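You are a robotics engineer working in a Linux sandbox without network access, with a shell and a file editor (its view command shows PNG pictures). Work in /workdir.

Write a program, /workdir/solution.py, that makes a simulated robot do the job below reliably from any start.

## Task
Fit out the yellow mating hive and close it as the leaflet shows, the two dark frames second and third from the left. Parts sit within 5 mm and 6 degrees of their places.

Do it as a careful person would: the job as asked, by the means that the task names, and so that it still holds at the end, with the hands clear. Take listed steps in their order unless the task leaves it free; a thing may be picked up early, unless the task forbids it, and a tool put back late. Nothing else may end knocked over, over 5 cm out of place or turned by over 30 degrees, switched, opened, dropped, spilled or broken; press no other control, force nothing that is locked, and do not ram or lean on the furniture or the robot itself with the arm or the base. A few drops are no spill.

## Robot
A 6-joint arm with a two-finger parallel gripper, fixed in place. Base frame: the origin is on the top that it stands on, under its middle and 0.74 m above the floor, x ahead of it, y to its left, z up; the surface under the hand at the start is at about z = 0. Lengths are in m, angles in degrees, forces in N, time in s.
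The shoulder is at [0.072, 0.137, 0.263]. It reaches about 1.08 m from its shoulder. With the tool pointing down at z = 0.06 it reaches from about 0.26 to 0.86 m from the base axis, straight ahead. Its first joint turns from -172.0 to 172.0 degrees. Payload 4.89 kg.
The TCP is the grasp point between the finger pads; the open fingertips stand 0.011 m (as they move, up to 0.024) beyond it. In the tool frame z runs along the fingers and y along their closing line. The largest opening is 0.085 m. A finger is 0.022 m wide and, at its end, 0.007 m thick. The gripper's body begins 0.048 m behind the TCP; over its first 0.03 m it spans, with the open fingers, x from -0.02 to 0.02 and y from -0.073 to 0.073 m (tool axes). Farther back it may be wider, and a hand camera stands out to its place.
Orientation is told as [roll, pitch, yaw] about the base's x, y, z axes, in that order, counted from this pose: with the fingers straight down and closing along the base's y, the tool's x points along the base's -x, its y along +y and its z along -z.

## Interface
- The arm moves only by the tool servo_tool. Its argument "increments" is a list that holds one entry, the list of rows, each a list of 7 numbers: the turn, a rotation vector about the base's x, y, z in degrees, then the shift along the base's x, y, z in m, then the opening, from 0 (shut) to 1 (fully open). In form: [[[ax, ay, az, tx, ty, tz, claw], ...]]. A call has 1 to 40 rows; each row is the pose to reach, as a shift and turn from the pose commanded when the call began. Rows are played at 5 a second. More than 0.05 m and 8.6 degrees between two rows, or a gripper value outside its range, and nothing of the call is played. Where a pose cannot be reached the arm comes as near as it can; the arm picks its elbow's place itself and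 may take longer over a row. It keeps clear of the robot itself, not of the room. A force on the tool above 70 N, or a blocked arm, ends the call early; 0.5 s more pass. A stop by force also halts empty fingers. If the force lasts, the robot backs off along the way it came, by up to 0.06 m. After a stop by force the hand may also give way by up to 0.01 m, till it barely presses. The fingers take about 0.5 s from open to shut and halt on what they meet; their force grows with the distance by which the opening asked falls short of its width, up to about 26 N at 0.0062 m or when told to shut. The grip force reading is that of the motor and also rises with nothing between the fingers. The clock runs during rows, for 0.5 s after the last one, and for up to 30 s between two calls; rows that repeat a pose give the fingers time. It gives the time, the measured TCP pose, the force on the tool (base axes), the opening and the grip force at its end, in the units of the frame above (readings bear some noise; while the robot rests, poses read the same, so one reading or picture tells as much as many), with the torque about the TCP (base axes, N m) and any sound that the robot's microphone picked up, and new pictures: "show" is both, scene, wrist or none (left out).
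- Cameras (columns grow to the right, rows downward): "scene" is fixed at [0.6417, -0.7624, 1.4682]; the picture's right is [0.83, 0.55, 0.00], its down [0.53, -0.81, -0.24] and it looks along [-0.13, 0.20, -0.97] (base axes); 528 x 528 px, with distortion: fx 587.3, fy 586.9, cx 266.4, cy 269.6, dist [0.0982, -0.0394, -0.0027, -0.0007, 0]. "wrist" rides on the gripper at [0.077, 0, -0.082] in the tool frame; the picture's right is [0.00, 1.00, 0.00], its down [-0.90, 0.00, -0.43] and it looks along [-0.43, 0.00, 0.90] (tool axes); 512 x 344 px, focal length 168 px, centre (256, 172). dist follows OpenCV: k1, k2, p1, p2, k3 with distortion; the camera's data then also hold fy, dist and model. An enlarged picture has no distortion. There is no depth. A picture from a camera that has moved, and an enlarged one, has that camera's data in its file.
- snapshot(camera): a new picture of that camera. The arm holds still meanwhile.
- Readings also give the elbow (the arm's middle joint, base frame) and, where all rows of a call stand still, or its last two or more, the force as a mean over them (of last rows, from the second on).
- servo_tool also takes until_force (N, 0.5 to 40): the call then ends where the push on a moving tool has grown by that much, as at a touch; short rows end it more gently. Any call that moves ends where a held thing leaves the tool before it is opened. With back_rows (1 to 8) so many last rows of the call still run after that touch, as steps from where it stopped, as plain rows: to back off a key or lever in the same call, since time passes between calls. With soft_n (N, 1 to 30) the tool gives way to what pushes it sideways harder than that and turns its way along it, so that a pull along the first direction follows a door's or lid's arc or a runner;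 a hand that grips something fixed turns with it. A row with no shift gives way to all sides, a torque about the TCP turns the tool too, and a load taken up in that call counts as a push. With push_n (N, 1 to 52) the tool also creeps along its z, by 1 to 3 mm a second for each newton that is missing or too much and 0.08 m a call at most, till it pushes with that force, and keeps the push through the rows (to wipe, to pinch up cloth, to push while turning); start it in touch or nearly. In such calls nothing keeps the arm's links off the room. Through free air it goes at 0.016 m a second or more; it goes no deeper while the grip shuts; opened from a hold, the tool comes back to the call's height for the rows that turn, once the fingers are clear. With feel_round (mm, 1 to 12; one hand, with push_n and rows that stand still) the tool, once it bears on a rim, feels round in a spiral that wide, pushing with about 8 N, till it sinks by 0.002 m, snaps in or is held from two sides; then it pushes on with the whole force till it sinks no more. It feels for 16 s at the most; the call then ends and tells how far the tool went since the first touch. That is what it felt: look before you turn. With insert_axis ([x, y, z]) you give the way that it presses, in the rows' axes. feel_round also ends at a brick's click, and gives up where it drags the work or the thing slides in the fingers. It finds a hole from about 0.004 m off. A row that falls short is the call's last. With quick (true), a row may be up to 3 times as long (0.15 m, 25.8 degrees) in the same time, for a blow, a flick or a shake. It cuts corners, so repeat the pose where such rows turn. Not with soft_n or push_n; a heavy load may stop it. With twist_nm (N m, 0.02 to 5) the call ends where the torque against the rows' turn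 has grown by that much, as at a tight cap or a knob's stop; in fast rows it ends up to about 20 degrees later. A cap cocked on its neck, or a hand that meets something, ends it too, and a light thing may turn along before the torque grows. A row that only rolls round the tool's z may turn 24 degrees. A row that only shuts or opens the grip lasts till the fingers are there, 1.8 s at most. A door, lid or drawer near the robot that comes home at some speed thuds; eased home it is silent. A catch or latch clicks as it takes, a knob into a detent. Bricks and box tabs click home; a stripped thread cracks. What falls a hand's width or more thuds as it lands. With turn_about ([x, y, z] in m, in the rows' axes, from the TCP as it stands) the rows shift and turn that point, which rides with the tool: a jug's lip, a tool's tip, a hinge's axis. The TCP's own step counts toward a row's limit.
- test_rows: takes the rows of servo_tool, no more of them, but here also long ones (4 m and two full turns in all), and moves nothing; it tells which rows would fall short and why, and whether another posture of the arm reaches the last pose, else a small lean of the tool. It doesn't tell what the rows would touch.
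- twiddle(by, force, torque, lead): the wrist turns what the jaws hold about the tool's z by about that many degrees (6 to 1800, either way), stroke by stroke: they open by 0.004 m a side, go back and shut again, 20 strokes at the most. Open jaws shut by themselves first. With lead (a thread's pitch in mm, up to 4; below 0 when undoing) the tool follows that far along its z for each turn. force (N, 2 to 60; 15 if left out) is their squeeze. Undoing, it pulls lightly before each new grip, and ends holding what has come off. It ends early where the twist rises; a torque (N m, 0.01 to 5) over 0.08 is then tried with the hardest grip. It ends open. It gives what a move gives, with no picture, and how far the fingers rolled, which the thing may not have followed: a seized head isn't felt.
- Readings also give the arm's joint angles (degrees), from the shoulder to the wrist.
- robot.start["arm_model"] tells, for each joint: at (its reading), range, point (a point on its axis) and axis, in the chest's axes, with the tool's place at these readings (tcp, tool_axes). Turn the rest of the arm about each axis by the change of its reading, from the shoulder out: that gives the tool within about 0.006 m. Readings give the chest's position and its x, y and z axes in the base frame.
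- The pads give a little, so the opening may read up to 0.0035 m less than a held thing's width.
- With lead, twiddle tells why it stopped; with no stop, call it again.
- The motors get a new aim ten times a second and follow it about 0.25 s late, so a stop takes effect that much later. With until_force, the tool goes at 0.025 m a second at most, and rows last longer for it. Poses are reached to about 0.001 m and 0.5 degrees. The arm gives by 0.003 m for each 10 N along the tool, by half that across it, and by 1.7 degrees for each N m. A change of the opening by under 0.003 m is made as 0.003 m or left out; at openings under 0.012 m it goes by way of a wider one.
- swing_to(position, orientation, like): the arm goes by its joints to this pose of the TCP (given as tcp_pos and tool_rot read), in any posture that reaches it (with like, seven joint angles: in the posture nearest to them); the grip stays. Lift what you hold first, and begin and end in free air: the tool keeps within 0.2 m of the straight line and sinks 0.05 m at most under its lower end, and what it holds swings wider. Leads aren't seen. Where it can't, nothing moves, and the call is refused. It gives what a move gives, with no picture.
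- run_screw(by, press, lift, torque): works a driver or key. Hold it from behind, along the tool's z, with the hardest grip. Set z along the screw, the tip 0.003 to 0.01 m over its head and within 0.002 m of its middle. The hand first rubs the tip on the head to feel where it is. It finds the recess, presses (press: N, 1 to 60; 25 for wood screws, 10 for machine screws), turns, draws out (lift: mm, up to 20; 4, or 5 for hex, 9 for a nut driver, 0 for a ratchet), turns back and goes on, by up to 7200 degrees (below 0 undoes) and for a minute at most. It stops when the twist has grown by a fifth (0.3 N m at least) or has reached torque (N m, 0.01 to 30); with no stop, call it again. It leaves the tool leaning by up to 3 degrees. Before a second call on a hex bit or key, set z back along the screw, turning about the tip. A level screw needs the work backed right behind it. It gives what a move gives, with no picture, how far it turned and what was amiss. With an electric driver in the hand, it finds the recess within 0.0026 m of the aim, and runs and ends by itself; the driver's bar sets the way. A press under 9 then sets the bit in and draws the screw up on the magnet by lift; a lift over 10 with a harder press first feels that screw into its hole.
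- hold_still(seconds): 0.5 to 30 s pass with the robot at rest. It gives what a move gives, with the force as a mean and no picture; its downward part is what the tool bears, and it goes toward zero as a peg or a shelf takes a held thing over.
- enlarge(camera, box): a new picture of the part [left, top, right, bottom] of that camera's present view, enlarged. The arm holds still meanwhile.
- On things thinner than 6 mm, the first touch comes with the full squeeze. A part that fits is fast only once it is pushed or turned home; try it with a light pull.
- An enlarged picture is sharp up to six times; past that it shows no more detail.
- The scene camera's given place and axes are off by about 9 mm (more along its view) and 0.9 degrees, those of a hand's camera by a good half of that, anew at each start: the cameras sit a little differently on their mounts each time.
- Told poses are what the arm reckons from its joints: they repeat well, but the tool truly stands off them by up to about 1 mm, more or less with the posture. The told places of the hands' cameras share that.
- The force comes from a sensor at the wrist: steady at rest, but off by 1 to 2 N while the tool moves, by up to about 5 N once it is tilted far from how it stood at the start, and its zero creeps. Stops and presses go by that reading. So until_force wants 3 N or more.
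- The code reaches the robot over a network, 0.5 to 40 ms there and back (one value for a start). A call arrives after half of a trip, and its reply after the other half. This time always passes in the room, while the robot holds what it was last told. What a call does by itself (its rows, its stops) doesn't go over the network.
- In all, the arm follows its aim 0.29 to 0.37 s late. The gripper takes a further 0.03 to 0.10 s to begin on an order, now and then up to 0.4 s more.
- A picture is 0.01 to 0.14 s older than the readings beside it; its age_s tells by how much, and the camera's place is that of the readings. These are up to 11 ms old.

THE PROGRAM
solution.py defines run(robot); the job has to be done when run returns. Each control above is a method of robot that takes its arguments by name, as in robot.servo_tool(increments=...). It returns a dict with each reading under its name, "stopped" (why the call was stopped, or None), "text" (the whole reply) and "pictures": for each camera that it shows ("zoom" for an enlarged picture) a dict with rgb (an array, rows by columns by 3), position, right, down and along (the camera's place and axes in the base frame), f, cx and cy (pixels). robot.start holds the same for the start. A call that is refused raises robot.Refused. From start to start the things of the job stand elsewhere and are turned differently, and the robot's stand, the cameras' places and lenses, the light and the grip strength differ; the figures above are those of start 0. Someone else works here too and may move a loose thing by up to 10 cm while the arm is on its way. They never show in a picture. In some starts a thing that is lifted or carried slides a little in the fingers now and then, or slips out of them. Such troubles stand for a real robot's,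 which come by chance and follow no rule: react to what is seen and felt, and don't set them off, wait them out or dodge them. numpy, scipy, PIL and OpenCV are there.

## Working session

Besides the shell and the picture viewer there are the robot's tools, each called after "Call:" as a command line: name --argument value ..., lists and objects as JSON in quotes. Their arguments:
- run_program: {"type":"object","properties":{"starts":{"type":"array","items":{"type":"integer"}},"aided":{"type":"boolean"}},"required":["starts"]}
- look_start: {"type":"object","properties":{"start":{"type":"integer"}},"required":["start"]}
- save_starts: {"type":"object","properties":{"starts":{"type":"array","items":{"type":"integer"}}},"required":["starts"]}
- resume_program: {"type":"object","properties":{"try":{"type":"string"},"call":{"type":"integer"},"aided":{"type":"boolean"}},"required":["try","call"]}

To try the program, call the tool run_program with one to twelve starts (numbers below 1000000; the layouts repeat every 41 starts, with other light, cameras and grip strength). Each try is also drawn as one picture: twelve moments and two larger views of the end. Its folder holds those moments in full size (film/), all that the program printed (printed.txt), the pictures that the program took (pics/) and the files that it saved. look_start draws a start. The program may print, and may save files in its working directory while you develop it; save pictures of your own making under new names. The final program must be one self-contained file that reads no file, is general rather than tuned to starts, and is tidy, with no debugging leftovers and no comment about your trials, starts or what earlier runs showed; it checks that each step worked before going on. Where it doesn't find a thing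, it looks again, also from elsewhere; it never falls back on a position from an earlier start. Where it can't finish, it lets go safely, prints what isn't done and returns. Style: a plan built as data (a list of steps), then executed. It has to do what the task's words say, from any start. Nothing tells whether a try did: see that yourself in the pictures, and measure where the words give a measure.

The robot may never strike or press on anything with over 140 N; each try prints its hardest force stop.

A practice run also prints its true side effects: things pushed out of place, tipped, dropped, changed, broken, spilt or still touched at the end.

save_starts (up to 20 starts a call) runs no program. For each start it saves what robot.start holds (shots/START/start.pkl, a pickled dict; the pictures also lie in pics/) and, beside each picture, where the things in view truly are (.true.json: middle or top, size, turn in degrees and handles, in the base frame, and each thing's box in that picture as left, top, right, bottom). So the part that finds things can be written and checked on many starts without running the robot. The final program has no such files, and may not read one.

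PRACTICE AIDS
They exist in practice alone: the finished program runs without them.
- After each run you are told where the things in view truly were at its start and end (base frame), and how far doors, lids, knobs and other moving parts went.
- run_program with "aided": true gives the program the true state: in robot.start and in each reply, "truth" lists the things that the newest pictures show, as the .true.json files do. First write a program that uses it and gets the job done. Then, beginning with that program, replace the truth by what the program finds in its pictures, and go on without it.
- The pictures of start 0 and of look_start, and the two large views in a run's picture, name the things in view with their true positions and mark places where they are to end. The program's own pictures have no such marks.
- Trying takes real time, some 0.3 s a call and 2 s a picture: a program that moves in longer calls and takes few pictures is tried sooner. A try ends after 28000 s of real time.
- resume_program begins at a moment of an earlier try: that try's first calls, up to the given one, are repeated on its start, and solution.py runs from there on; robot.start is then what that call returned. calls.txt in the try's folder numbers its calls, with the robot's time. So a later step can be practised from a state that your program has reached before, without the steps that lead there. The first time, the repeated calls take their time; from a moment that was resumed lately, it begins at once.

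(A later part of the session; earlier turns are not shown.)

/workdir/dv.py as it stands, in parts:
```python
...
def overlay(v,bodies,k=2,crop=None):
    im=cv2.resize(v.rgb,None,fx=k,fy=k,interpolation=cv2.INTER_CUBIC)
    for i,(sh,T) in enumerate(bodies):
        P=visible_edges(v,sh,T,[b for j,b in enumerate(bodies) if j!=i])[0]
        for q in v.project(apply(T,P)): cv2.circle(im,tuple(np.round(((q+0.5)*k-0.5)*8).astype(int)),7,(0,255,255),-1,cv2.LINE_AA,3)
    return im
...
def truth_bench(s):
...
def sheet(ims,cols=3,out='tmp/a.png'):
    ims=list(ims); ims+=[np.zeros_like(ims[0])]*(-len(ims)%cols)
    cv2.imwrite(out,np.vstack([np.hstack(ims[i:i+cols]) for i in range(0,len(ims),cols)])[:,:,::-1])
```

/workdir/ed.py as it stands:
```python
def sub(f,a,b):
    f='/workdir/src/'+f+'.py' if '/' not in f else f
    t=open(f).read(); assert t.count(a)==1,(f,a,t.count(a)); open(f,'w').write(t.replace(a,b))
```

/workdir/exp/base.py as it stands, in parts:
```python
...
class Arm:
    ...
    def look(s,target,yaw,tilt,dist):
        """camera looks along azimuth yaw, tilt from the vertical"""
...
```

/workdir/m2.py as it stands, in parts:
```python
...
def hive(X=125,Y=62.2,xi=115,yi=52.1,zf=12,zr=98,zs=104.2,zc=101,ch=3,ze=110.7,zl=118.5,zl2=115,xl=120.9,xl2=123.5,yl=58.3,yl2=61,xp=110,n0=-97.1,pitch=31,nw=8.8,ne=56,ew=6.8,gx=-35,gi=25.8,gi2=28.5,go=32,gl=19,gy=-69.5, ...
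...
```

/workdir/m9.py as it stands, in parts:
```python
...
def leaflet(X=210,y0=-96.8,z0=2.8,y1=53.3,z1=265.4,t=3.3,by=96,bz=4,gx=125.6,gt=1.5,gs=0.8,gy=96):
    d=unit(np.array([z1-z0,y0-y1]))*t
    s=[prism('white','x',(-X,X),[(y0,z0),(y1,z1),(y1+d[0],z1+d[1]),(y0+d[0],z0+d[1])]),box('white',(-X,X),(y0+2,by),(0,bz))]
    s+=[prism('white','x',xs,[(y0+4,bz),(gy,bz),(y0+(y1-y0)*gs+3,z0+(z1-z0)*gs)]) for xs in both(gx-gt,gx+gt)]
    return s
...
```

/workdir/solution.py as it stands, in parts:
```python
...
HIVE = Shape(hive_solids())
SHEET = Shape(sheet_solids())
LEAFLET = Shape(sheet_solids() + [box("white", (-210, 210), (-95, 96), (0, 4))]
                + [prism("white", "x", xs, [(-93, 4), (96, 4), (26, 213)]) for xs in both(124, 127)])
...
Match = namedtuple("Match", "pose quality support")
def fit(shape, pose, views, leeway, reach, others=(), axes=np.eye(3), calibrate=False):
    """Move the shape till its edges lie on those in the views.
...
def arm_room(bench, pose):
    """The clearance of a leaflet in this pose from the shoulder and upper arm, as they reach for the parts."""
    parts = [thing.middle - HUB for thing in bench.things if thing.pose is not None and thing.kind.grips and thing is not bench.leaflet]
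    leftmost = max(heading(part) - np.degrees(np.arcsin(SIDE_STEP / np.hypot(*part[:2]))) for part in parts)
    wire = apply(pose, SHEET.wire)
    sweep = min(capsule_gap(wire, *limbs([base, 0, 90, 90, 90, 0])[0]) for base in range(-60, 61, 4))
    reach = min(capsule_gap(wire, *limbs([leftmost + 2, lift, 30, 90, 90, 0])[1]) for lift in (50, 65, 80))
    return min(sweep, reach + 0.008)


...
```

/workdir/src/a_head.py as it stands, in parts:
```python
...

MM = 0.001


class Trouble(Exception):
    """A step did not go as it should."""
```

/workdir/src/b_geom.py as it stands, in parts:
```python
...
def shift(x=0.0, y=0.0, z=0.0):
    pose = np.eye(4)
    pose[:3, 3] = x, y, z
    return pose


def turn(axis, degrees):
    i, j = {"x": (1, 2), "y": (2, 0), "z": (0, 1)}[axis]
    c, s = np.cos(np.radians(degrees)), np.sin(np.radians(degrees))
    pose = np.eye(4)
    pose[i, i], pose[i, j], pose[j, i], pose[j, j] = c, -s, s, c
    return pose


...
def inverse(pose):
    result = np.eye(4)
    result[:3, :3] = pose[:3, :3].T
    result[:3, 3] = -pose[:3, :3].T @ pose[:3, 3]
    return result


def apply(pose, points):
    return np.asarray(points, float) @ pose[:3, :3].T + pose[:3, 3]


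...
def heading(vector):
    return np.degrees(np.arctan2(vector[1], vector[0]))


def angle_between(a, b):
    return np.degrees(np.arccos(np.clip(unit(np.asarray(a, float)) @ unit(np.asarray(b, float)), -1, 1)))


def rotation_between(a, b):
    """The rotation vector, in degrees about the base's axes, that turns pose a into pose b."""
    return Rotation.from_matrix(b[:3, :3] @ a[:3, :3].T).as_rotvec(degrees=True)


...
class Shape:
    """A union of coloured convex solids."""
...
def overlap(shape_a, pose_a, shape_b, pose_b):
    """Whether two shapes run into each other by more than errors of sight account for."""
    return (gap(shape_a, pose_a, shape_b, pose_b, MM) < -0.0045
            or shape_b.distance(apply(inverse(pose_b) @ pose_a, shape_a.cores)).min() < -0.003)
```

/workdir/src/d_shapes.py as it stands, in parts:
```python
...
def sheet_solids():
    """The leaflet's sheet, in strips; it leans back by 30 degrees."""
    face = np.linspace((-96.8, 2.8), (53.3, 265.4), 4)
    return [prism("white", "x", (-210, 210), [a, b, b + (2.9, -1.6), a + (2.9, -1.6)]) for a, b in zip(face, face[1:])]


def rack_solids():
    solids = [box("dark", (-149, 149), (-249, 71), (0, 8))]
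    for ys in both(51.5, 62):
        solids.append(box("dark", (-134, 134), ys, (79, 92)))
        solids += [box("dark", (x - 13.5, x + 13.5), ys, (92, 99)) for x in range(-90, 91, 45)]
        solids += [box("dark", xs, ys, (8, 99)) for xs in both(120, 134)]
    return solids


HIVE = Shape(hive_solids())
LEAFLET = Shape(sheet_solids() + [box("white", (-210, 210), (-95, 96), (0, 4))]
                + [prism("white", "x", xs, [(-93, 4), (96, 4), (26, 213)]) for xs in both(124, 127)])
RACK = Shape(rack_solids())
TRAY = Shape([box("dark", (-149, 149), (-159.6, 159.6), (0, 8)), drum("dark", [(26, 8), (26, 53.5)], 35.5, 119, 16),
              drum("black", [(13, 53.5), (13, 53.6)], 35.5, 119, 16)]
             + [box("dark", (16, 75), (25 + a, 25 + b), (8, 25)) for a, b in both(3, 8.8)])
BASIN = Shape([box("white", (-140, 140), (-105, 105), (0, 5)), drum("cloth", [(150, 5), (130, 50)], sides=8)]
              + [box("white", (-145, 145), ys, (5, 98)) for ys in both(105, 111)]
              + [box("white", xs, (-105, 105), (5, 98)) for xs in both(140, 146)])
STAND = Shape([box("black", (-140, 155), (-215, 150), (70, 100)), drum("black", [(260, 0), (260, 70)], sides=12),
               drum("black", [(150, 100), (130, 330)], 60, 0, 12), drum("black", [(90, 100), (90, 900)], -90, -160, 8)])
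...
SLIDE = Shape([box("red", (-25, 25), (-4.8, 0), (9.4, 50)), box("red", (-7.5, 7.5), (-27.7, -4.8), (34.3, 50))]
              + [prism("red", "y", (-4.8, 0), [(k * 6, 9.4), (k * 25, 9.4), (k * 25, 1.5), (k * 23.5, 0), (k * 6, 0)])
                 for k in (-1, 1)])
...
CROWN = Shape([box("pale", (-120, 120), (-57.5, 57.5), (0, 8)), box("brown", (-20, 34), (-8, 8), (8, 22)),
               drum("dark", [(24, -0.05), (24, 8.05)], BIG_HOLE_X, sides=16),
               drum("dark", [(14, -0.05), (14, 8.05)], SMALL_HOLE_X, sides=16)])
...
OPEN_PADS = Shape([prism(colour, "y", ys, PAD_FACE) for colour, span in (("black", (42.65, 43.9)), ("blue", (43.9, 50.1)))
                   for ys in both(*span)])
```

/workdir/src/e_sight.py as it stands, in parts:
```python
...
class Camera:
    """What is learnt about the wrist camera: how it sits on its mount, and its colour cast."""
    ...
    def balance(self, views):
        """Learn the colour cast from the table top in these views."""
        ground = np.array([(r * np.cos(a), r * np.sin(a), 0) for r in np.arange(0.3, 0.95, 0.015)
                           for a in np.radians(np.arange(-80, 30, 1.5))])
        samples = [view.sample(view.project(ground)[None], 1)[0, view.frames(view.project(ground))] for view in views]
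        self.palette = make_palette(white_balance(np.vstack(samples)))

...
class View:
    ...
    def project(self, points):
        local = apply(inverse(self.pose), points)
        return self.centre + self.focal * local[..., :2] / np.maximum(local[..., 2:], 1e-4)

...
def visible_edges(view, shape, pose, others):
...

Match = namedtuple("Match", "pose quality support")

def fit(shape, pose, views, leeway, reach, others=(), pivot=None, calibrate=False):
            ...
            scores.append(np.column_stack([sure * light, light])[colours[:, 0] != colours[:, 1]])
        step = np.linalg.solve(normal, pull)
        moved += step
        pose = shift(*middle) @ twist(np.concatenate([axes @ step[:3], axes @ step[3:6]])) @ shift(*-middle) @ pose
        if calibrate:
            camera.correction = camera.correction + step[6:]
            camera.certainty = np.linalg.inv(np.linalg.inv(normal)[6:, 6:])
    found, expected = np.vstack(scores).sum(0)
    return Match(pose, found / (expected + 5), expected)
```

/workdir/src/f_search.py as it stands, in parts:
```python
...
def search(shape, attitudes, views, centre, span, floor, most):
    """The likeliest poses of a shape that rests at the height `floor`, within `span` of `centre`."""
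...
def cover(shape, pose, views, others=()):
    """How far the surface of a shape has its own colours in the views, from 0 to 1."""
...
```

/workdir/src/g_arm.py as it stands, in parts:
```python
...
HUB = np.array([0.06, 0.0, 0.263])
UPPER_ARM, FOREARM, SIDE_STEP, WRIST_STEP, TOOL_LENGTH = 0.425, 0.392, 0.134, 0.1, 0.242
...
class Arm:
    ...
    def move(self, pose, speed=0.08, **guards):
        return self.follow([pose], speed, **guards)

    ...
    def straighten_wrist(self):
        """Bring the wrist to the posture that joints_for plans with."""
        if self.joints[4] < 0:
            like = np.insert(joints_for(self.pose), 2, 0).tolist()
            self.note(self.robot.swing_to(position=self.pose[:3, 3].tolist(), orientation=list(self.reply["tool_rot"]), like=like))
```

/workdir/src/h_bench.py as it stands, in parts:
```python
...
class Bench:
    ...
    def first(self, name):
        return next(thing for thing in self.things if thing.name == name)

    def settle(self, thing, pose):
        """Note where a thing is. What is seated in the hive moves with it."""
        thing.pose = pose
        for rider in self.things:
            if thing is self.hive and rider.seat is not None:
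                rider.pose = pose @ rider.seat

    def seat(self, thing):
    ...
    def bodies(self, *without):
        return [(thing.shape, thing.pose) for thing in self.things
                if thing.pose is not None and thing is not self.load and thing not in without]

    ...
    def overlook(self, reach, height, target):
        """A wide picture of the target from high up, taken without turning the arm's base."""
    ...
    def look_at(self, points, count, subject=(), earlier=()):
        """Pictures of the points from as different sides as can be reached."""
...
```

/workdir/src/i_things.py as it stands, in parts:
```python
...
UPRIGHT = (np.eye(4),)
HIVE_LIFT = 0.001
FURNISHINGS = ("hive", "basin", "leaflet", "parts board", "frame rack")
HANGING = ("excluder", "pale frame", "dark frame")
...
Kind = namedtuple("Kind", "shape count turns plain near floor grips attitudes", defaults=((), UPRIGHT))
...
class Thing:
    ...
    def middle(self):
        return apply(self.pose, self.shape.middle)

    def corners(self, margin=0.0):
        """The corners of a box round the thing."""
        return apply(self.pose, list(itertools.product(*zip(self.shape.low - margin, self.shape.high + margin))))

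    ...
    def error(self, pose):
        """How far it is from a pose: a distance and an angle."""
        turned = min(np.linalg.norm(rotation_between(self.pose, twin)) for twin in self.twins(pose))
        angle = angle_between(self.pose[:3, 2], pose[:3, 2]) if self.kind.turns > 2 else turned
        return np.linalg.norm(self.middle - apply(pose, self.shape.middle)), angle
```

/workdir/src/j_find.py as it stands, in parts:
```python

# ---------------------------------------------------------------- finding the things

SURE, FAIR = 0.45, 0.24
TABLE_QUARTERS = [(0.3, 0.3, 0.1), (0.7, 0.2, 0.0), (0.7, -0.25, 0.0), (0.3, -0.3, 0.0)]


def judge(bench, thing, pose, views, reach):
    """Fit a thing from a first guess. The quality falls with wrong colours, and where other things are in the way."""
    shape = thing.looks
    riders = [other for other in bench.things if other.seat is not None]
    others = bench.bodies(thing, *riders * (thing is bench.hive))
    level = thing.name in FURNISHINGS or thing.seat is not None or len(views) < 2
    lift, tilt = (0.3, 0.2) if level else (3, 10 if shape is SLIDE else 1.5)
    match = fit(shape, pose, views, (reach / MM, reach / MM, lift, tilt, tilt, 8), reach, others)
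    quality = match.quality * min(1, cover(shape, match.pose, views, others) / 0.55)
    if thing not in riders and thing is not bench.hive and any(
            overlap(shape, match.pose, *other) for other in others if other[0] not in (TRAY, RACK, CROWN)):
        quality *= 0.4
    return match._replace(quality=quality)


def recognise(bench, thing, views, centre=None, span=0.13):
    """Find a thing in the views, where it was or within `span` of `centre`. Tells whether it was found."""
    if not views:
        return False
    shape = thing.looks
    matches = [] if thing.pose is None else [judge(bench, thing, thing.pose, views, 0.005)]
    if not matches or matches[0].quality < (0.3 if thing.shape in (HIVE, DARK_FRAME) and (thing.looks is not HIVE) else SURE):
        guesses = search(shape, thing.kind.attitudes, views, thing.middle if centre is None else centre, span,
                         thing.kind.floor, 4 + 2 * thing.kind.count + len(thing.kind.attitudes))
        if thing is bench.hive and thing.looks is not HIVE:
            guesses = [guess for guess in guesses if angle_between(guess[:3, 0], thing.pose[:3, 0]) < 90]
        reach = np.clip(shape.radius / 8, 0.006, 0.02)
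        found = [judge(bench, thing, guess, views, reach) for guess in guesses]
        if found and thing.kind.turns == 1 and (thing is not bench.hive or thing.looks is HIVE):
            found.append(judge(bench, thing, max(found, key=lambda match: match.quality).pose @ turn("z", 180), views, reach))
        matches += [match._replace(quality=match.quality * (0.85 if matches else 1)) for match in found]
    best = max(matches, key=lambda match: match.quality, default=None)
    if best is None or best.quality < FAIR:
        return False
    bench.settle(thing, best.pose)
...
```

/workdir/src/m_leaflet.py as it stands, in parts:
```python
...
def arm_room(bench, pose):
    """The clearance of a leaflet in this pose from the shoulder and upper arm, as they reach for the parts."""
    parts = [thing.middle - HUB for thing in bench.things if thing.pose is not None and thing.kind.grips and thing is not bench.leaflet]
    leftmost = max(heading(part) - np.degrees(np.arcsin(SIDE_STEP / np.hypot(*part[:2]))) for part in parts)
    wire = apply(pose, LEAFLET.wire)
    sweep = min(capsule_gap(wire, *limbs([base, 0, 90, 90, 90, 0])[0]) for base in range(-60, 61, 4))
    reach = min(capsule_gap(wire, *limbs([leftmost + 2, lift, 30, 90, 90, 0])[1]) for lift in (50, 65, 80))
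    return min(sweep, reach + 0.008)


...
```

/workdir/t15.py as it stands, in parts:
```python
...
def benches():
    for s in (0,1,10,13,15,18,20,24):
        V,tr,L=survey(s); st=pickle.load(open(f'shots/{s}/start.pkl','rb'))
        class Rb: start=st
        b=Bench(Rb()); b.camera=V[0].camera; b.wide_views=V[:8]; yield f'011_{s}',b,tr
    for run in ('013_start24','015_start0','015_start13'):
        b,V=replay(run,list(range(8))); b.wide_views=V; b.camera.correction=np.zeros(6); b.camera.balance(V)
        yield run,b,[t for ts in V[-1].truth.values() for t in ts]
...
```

View /workdir/tmp/a.png

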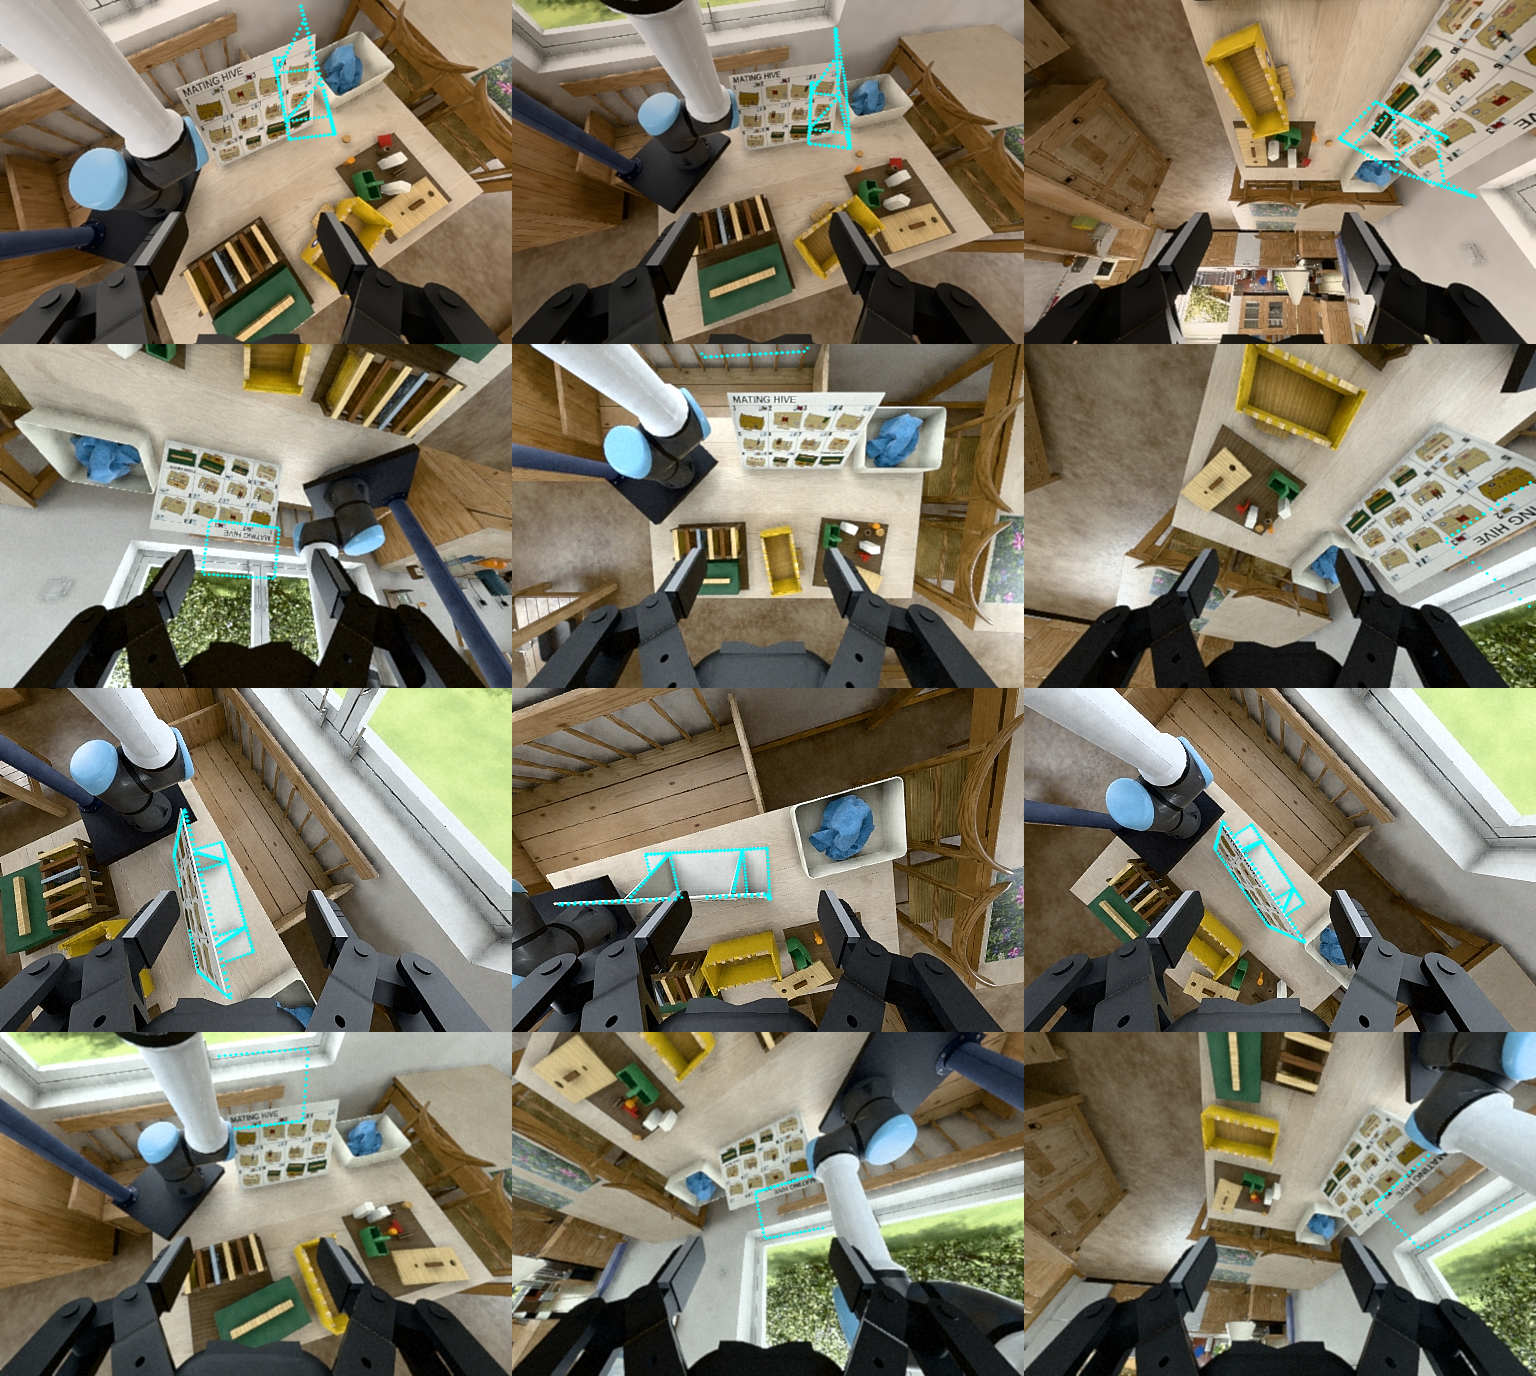

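```bash
cd /workdir; python - <<'E'
from t15 import *
SHEET=Shape(sheet_solids())
for tag,b,tr in benches():
    V=b.wide_views; t0=time.time()
    bl=copy.copy(V[0]); bl.rgb=np.median([v.rgb for v in V],axis=0); bl.blurs={}; T0=bl.foreground[0][1]; bl.foreground=[(STAND,np.eye(4))]
    for reach in (0.008,0.003):
        b.camera.certainty=Camera.AS_MOUNTED; q=fit(OPEN_PADS,T0,[bl],[0.05]*6,reach,calibrate=True).quality
    R=[]
    for sh in (SHEET,LEAFLET):
        G=search(sh,UPRIGHT,V,(0.5,0),0.65,0,5)
        M=[fit(LEAFLET,g,V,(20,20,.3,.2,.2,8),0.02) for g in G]; M2=[fit(LEAFLET,m.pose,V,(20,20,.3,.2,.2,8),0.02) for m in M]
        R.append(list(zip(M,M2)))
    T=max([m for r in R for p in r for m in p],key=lambda m:m.quality).pose
    print(tag,np.round(T[:2,3]*1e3),round(heading(T[:3,0])),'|'.join(' '.join('%.2f>%.2f(%.0f,%.0f)'%(m0.quality,m.quality,np.linalg.norm((m.pose-T)[:2,3])*1e3,np.linalg.norm(rotation_between(m.pose,T))) for m0,m in r[:3]) for r in R),flush=True)
E
```

```text
011_0 [419.  21.] -12 0.50>0.51(0,0) 0.17>0.20(619,11) 0.26>0.26(1,180)|0.50>0.50(0,0) 0.26>0.25(1,180) 0.13>0.15(672,49)
011_1 [235. 288.] -136 0.30>0.30(0,0) 0.22>0.22(51,175) 0.12>0.14(221,32)|0.26>0.27(5,2) 0.19>0.20(17,175) 0.19>0.20(118,173)
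011_10 [302. 312.] 46 0.58>0.59(0,0) 0.36>0.36(95,0) 0.19>0.22(314,3)|0.61>0.62(0,0) 0.11>0.10(265,136) 0.16>0.15(172,178)
011_13 [316. 332.] 43 0.47>0.47(0,0) 0.33>0.33(109,1) 0.16>0.16(271,47)|0.26>0.25(21,180) 0.14>0.13(373,1) 0.14>0.16(284,66)
011_15 [288. 362.] 41 0.45>0.45(1,0) 0.15>0.14(300,64) 0.12>0.12(286,68)|0.13>0.13(286,68) 0.46>0.46(0,0) 0.25>0.24(13,178)
011_18 [269. 239.] 55 0.44>0.44(0,0) 0.23>0.24(58,169) 0.12>0.12(0,160)|0.44>0.44(0,0) 0.20>0.21(49,166) 0.08>0.09(46,154)
011_20 [289. 247.] 52 0.41>0.42(0,0) 0.16>0.16(54,170) 0.23>0.26(28,0)|0.42>0.42(0,0) 0.17>0.17(41,180) 0.17>0.17(62,170)
011_24 [300. 393.] 46 0.39>0.40(0,0) 0.28>0.27(104,1) 0.18>0.17(172,64)|0.21>0.21(119,179) 0.15>0.15(259,63) 0.21>0.21(22,180)
013_start24 [302. 398.] 46 0.42>0.43(0,0) 0.21>0.18(423,1) 0.13>0.12(285,68)|0.14>0.15(495,5) 0.15>0.17(246,83) 0.21>0.21(4,180)
015_start0 [422.  28.] -12 0.24>0.23(7,180) 0.26>0.31(10,4) 0.10>0.11(714,9)|0.49>0.49(0,0) 0.25>0.24(3,180) 0.17>0.16(149,179)
015_start13 [316. 331.] 43 0.12>0.12(349,78) 0.08>0.09(181,179) 0.11>0.11(227,178)|0.16>0.16(393,4) 0.15>0.15(278,66) 0.16>0.16(290,74)
```

```bash
cd /workdir; python - <<'E'
from ed import sub
sub('d_shapes','LEAFLET = Shape(sheet_solids() +','SHEET = Shape(sheet_solids())\nLEAFLET = Shape(sheet_solids() +')
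sub('m_leaflet','wire = apply(pose, LEAFLET.wire)','wire = apply(pose, SHEET.wire)')
sub('d_shapes','''def rack_solids():''','''RACK_NOTCHES = [-112.5 + 45 * i for i in range(6)]


def rack_solids():''')
open('/workdir/src/j_find.py','w').write('''

# ---------------------------------------------------------------- finding the things

SURE, FAIR = 0.8, 0.55
TABLE_QUARTERS = [(0.3, 0.3, 0.1), (0.7, 0.2, 0.0), (0.7, -0.25, 0.0), (0.3, -0.3, 0.0)]


def best_of(matches):
    return max(matches, key=lambda match: match.quality, default=Match(None, 0.0))


def judge(bench, thing, pose, views, reach):
    """Fit a thing from a first guess. A good match has a quality near 1; wrong colours or a clash lower it."""
    shape = thing.looks
    others = bench.bodies(thing, *bench.riders(thing))
    if thing.name in FURNISHINGS or thing.seat is not None or len(views) < 2:
        lift, tilt = 0.3, 0.2
    else:
        lift, tilt = 3, 10 if shape is SLIDE or angle_between(pose[:3, 2], UP) > 4 else 1.5
    match = fit(shape, pose, views, (reach / MM, reach / MM, lift, tilt, tilt, 8), reach, others)
    quality = match.quality / thing.kind.plain * min(1, cover(shape, match.pose, views, others) / 0.55)
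    if thing.seat is None and thing is not bench.hive and any(
            overlap(shape, match.pose, *other) for other in others if other[0] not in (TRAY, RACK, CROWN)):
        quality *= 0.4
    return Match(match.pose, quality)


def seek(bench, thing, views, centre, span, attitudes):
    """The best match of a thing within `span` of `centre`."""
    filled = bench.riders(thing)
    most = 4 + 2 * thing.kind.count + len(attitudes) + 4 * (span > 0.4)
    guesses = [guess for shape in [thing.looks] + [SHEET] * (thing is bench.leaflet)
               for guess in search(shape, attitudes, views, centre, span, thing.kind.floor, most)
               if not filled or angle_between(guess[:3, 0], thing.pose[:3, 0]) < 90]
    reach = np.clip(thing.shape.radius / 8, 0.006, 0.02)
    matches = sorted((judge(bench, thing, guess, views, reach) for guess in guesses), key=lambda match: -match.quality)
    flips = (0, 180) if thing.kind.turns == 1 and not filled else (0,)
    return best_of(matches + [judge(bench, thing, match.pose @ turn("z", flip), views, reach)
                              for match in matches[:2] for flip in flips])


def recognise(bench, thing, views, centre=None, span=0.13, attitudes=None):
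    """Find a thing in the views, where it was or within `span` of `centre`. Tells whether it was found."""
    if not views:
        return False
    match = best_of([] if thing.pose is None else [judge(bench, thing, thing.pose, views, 0.005)])
    if match.quality < SURE:
        other = seek(bench, thing, views, thing.middle if centre is None else centre, span,
                     attitudes or thing.kind.attitudes)
        match = other if other.quality > 1.15 * match.quality or match.quality < FAIR else match
    if match.quality > FAIR:
        bench.settle(thing, match.pose)
    return match.quality > FAIR


def find_rack(bench, views):
    """Place the rack, which is hard to see, by the things that hang in it."""
    rack, hung = bench.first("frame rack"), [thing for thing in bench.known() if thing.name in HANGING]
    rack.pose = None
    guesses = [shift(*thing.middle[:2]) @ turn("z", heading(thing.pose[:3, 0]) + side) @ shift(-notch * MM)
               for thing in hung[:1] for side in (0, 180) for notch in RACK_NOTCHES]
    held = [sum(abs(apply(inverse(guess), thing.middle)[0]) < 0.125 for thing in hung) for guess in guesses]
    rack.pose = best_of([judge(bench, rack, guess, views, 0.003)
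                         for guess, count in zip(guesses, held) if count == max(held)]).pose


def spot_in_table(bench, thing, views):
    """Search the views for a thing by its neighbour, or else all over the table."""
    neighbour = bench.first(thing.kind.near) if thing.kind.near else None
    if thing.shape is RACK:
        find_rack(bench, views)
    elif neighbour not in bench.known() or not recognise(bench, thing, views, neighbour.middle, 0.3):
        recognise(bench, thing, views, (0.5, 0.0), 0.65)


def area(centre, span):
    return np.array(list(itertools.product(*((middle - span, middle + span) for middle in centre[:2]), (0, 0.1))))


def locate(bench, thing, count=2):
    """Look at a thing closely. If it is not where it was, look round there, and then all over the table."""
    subject = [thing, *bench.riders(thing)]
    attitudes = thing.kind.attitudes + FALLEN * (thing.name not in FURNISHINGS)
    start = next((one.middle for one in (thing, bench.first(thing.kind.near or "hive")) if one.pose is not None), None)
    for centre, span, extra in ((start, 0, 0), (start, 0.14, 1), (start, 0.28, 1), ((0.55, 0.0), 0.5, 2)):
        if centre is None or (thing.pose is None and not span):
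            continue
        if span:
            views = bench.look_at(area(centre, span), count + extra, subject)
            if not recognise(bench, thing, views, centre, span + 0.08, attitudes):
                continue
        for _ in range(2):
            before = thing.middle
            views = bench.look_at(thing.corners(0.015), count + extra, subject)
            if not recognise(bench, thing, views, attitudes=attitudes if span else None):
                break
            if np.linalg.norm(thing.middle - before) < 0.02:
                return views
    raise Trouble(f"the {thing.name} was not found")


def calibrate(bench, views=()):
    """Learn how the camera sits on its mount: from the open finger pads, and from views of the hive."""
    blend = copy.copy(bench.wide_views[0])
    blend.rgb, blend.blurs = np.median([view.rgb for view in bench.wide_views], axis=0), {}
    (_, tool), *blend.foreground = blend.foreground
    for reach in (0.008, 0.003):
        bench.camera.certainty = Camera.AS_MOUNTED
        fit(OPEN_PADS, tool, [blend], [0.05] * 6, reach, calibrate=True)
    if views:
        pose = shift(z=HIVE_LIFT - bench.hive.pose[2, 3]) @ bench.hive.pose
        match = fit(HIVE, pose, views, (10, 10, 0.3, 0.05, 0.05, 4), 0.006, bench.bodies(bench.hive), calibrate=True)
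        bench.settle(bench.hive, match.pose)


def survey(bench):
    """Look over the table from high up. The base stays still, as its shoulder might sweep the leaflet."""
    arm = bench.arm
    ready = arm.pose.copy()
    ready[:3, 3] = apply(shift(*HUB) @ turn("z", arm.joints[0]), (0.42, SIDE_STEP, 0.21))
    arm.move(ready, 0.15)
    arm.straighten_wrist()
    for stations in (((0.40, 0.6), (0.58, 0.45)), ((0.5, 0.55), (0.3, 0.5))):
        for order, station in zip((1, -1), stations):
            bench.wide_views += [bench.overlook(*station, np.array(target)) for target in TABLE_QUARTERS[::order]]
        spot_things(bench)
        if bench.hive.pose is not None and bench.leaflet.pose is not None:
            return
    if bench.hive.pose is None:
        locate(bench, bench.hive)


def spot_things(bench):
    """Find in the wide views what shows in them; the frames are left for a closer look."""
    bench.camera.balance(bench.wide_views)
    calibrate(bench)
    for thing in bench.things:
        if thing.pose is None and thing.name not in ("dark frame", "pale frame"):
            spot_in_table(bench, thing, bench.wide_views)
        if thing is bench.hive and thing.pose is not None:
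            calibrate(bench, bench.wide_views)


def take_stock(bench):
    """Look closely at the hive and at both boards."""
    views = bench.look_at(bench.hive.corners(0.02), 4, [bench.hive])
    if not recognise(bench, bench.hive, views):
        views = locate(bench, bench.hive, 4)
    bench.camera.balance(views + bench.wide_views)
    calibrate(bench, views + bench.wide_views[::2])
    for names in (("crown board", "parts board", "feeder", "candy block", "queen cage", "entrance slide", "cork"),
                  ("roof", "excluder", "frame rack", "pale frame", "dark frame")):
        group = [thing for name in names for thing in bench.things if thing.name == name]
        known = [thing.corners(0.03) for thing in group if thing.pose is not None and thing.shape is not TRAY]
        views = bench.look_at(np.vstack(known), 3, group) if known else []
        for thing in group:
            if thing.pose is None or thing.shape is RACK or not recognise(bench, thing, views):
                thing.pose = None
                spot_in_table(bench, thing, views)
    for thing in bench.things:
        if thing.pose is None and thing.name not in FURNISHINGS:
            locate(bench, thing)
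    find_rack(bench, views + bench.wide_views)
''')
sub('e_sight','Match = namedtuple("Match", "pose quality support")','Match = namedtuple("Match", "pose quality")')
sub('e_sight','return Match(pose, found / (expected + 5), expected)','return Match(pose, found / (expected + 5))')
sub('h_bench','''    def settle(self, thing, pose):
        """Note where a thing is. What is seated in the hive moves with it."""
        thing.pose = pose
        for rider in self.things:
            if thing is self.hive and rider.seat is not None:
                rider.pose = pose @ rider.seat
''','''    def known(self):
        return [thing for thing in self.things if thing.pose is not None]

    def riders(self, thing):
        """What moves with a thing: with the hive, the parts that are seated in it."""
        return [other for other in self.things if thing is self.hive and other.seat is not None]

    def settle(self, thing, pose):
        thing.pose = pose
        for rider in self.riders(thing):
            rider.pose = pose @ rider.seat
''')
sub('h_bench','''        return [(thing.shape, thing.pose) for thing in self.things
                if thing.pose is not None and thing is not self.load and thing not in without]''','''        return [(thing.shape, thing.pose) for thing in self.known() if thing is not self.load and thing not in without]''')
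sub('a_head','MM = 0.001\n','MM = 0.001\nUP = np.array([0.0, 0.0, 1.0])\n')
sub('i_things','HIVE_LIFT = 0.001\n','FALLEN = tuple(turn(axis, tilt) for axis in "xy" for tilt in (-90, -55, -25, 25, 55, 90)) + (turn("x", 180),)\nHIVE_LIFT = 0.001\n')
E
cat > t16.py <<'E'
from t15 import *
for tag,b,tr in benches():
    if len(sys.argv)>1 and tag not in sys.argv[1:]: continue
    for t in b.things: t.pose=None
    t0=time.time(); Q={}
    import dv
    def rec(bench,thing,*a,_r=dv.__dict__.setdefault('_rec',recognise),**k):
        r=_r(bench,thing,*a,**k)
        if r: Q[thing]=judge(bench,thing,thing.pose,bench.wide_views,0.003).quality
        return r
    dv.recognise=rec
    spot_things(b); tb=truth_bench(int(re.split('_|start',tag)[-1])); out=[]
    for t in b.things:
        if t.name in('pale frame','dark frame'): continue
        T=[x.pose for x in tb.things if x.name==t.name and x.pose is not None and t.name not in ('parts board','frame rack')]
        if t.pose is None: out.append(t.name[:6]+':--'); continue
        e=min([t.error(p) for p in T],default=None)
        if t.shape is RACK: e=(0,abs(apply(inverse(t.pose),b.first('roof').middle)[0])*1e3); out.append('rack roofat(%.0f,%.0f)'%tuple(apply(inverse(t.pose),b.first('roof').middle)[:2]*1e3)); continue
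        out.append('%s:%.2f'%(t.name[:6],Q.get(t,0))+('' if e and e[0]<0.006 and e[1]<8 else '(%.0f,%.0f)!'%(e[0]*1e3,e[1]) if e else '(%.0f,%.0f,%.0f)'%(*t.pose[:2,3]*1e3,heading(t.pose[:3,0]))))
    print(tag,*out,'%.0fs'%(time.time()-t0),flush=True)
E
time python t16.py
```

```text
011_0 hive:1.11 basin:1.22(899,64,180) leafle:1.28 roof:0.95 crown :1.10 parts :0.97(775,-421,0) feeder:1.19 candy :1.32 candy :1.25 queen :1.09 entran:1.25 cork:1.19(6,2)! exclud:0.80 rack roofat(-2,-178) 36s
011_1 hive:0.97 basin:1.15(582,605,46) leafle:0.66(64,175)! roof:0.65 crown :0.94 parts :0.86(872,188,47) feeder:0.89 candy :1.32 candy :1.18 queen :1.05 entran:1.20(4,10)! cork:0.90 exclud:0.65 rack roofat(-77,-190) 35s
011_10 hive:1.16 basin:1.12(585,605,45) leafle:1.31(302,313,46) roof:0.98 crown :1.00 parts :1.12(846,181,45) feeder:0.93 candy :1.38 candy :1.29 queen :0.87 entran:0.76(27,60)! cork:1.17 exclud:-- frame :-- 33s
011_13 hive:1.09 basin:0.63(339,369,-139) leafle:0.97(316,329,43) roof:1.21 crown :0.91 parts :-- feeder:1.00 candy :1.05 candy :1.12 queen :0.92 entran:0.94 cork:0.99 exclud:1.23 rack roofat(82,-186) 62s
011_15 hive:0.91 basin:1.16(584,665,47) leafle:1.02(287,359,41) roof:1.12 crown :1.09 parts :0.67(845,253,45) feeder:0.99 candy :1.36 candy :1.34 queen :1.08 entran:1.16 cork:1.21 exclud:1.18 rack roofat(0,-175) 33s
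011_18 hive:0.96 basin:1.15(551,571,-135) leafle:1.05 roof:0.80(8,1)! crown :0.88 parts :1.05(811,145,45) feeder:1.14 candy :1.37 candy :1.19(2,86)! queen :1.06 entran:1.22 cork:1.12 exclud:-- frame :-- 35s
011_20 hive:0.88 basin:1.12(584,602,-135) leafle:0.90 roof:0.60(11,2)! crown :0.70 parts :0.86(856,171,43) feeder:0.85 candy :1.31 candy :1.23 queen :1.05 entran:1.03(9,5)! cork:1.00 exclud:0.61 rack roofat(-76,-182) 35s
011_24 hive:0.84 basin:1.14(583,669,46) leafle:1.04(300,397,45) roof:1.16 crown :1.09 parts :0.99(828,246,-141) feeder:1.16 candy :1.32 candy :1.21 queen :0.95 entran:0.99 cork:0.96(10,2)! exclud:1.00(7,10)! rack roofat(-24,-168) 31s
013_start24 hive:0.89 basin:1.11(586,673,-134) leafle:1.19(300,396,45) roof:1.23 crown :1.06 parts :1.21(829,245,-141) feeder:1.11 candy :1.30(6,5)! candy :1.24 queen :1.02 entran:0.94 cork:1.31(7,6)! exclud:0.91 rack roofat(-26,-169) 31s
015_start0 hive:1.03 basin:1.26(897,67,-1) leafle:1.11 roof:0.85(7,1)! crown :1.10 parts :0.88(775,-419,0) feeder:1.07(6,5)! candy :1.26 candy :1.24(14,1)! queen :1.07 entran:1.13(8,16)! cork:0.99(7,3)! exclud:0.88 rack roofat(-3,-180) 33s
015_start13 hive:1.05 basin:1.13(621,637,-136) leafle:1.02(316,330,43) roof:1.24 crown :0.91 parts :0.75(881,215,45) feeder:1.03(8,5)! candy :0.94(8,67)! candy :0.95 queen :1.06 entran:0.99 cork:1.05 exclud:1.17 rack roofat(82,-187) 33s
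real	6m44.031s
user	8m4.235s
sys	0m4.144s
```

```bash
cd /workdir; python - <<'E'
from ed import sub
sub('i_things','''    "basin": Kind(BASIN, 1, 2, 0.3, None, 0.0),
''','')
sub('i_things','''    "roof": Kind''','''    "basin": Kind(BASIN, 1, 2, 0.35, None, 0.0),
    "roof": Kind''')
E
python - <<'E'
from t15 import *
ims=[]
for tag,b,tr in benches():
    if tag not in ('011_1','011_20','015_start13'): continue
    for t in b.things: t.pose=None
    spot_things(b); V=b.wide_views; T=b.first('frame rack').pose
    n=[len(visible_edges(v,RACK,T,[])[0]) for v in V]
    for i in np.argsort(n)[::-1][:3]:
        im=overlay(V[i],b.bodies(),3); c=(V[i].project(apply(T,RACK.middle))*3).astype(int); im=np.pad(im,((300,300),(300,300),(0,0)))
        ims.append(im[c[1]+80:c[1]+520,c[0]+50:c[0]+550])
sheet(ims,3)
E
```

```text
(no output)
```

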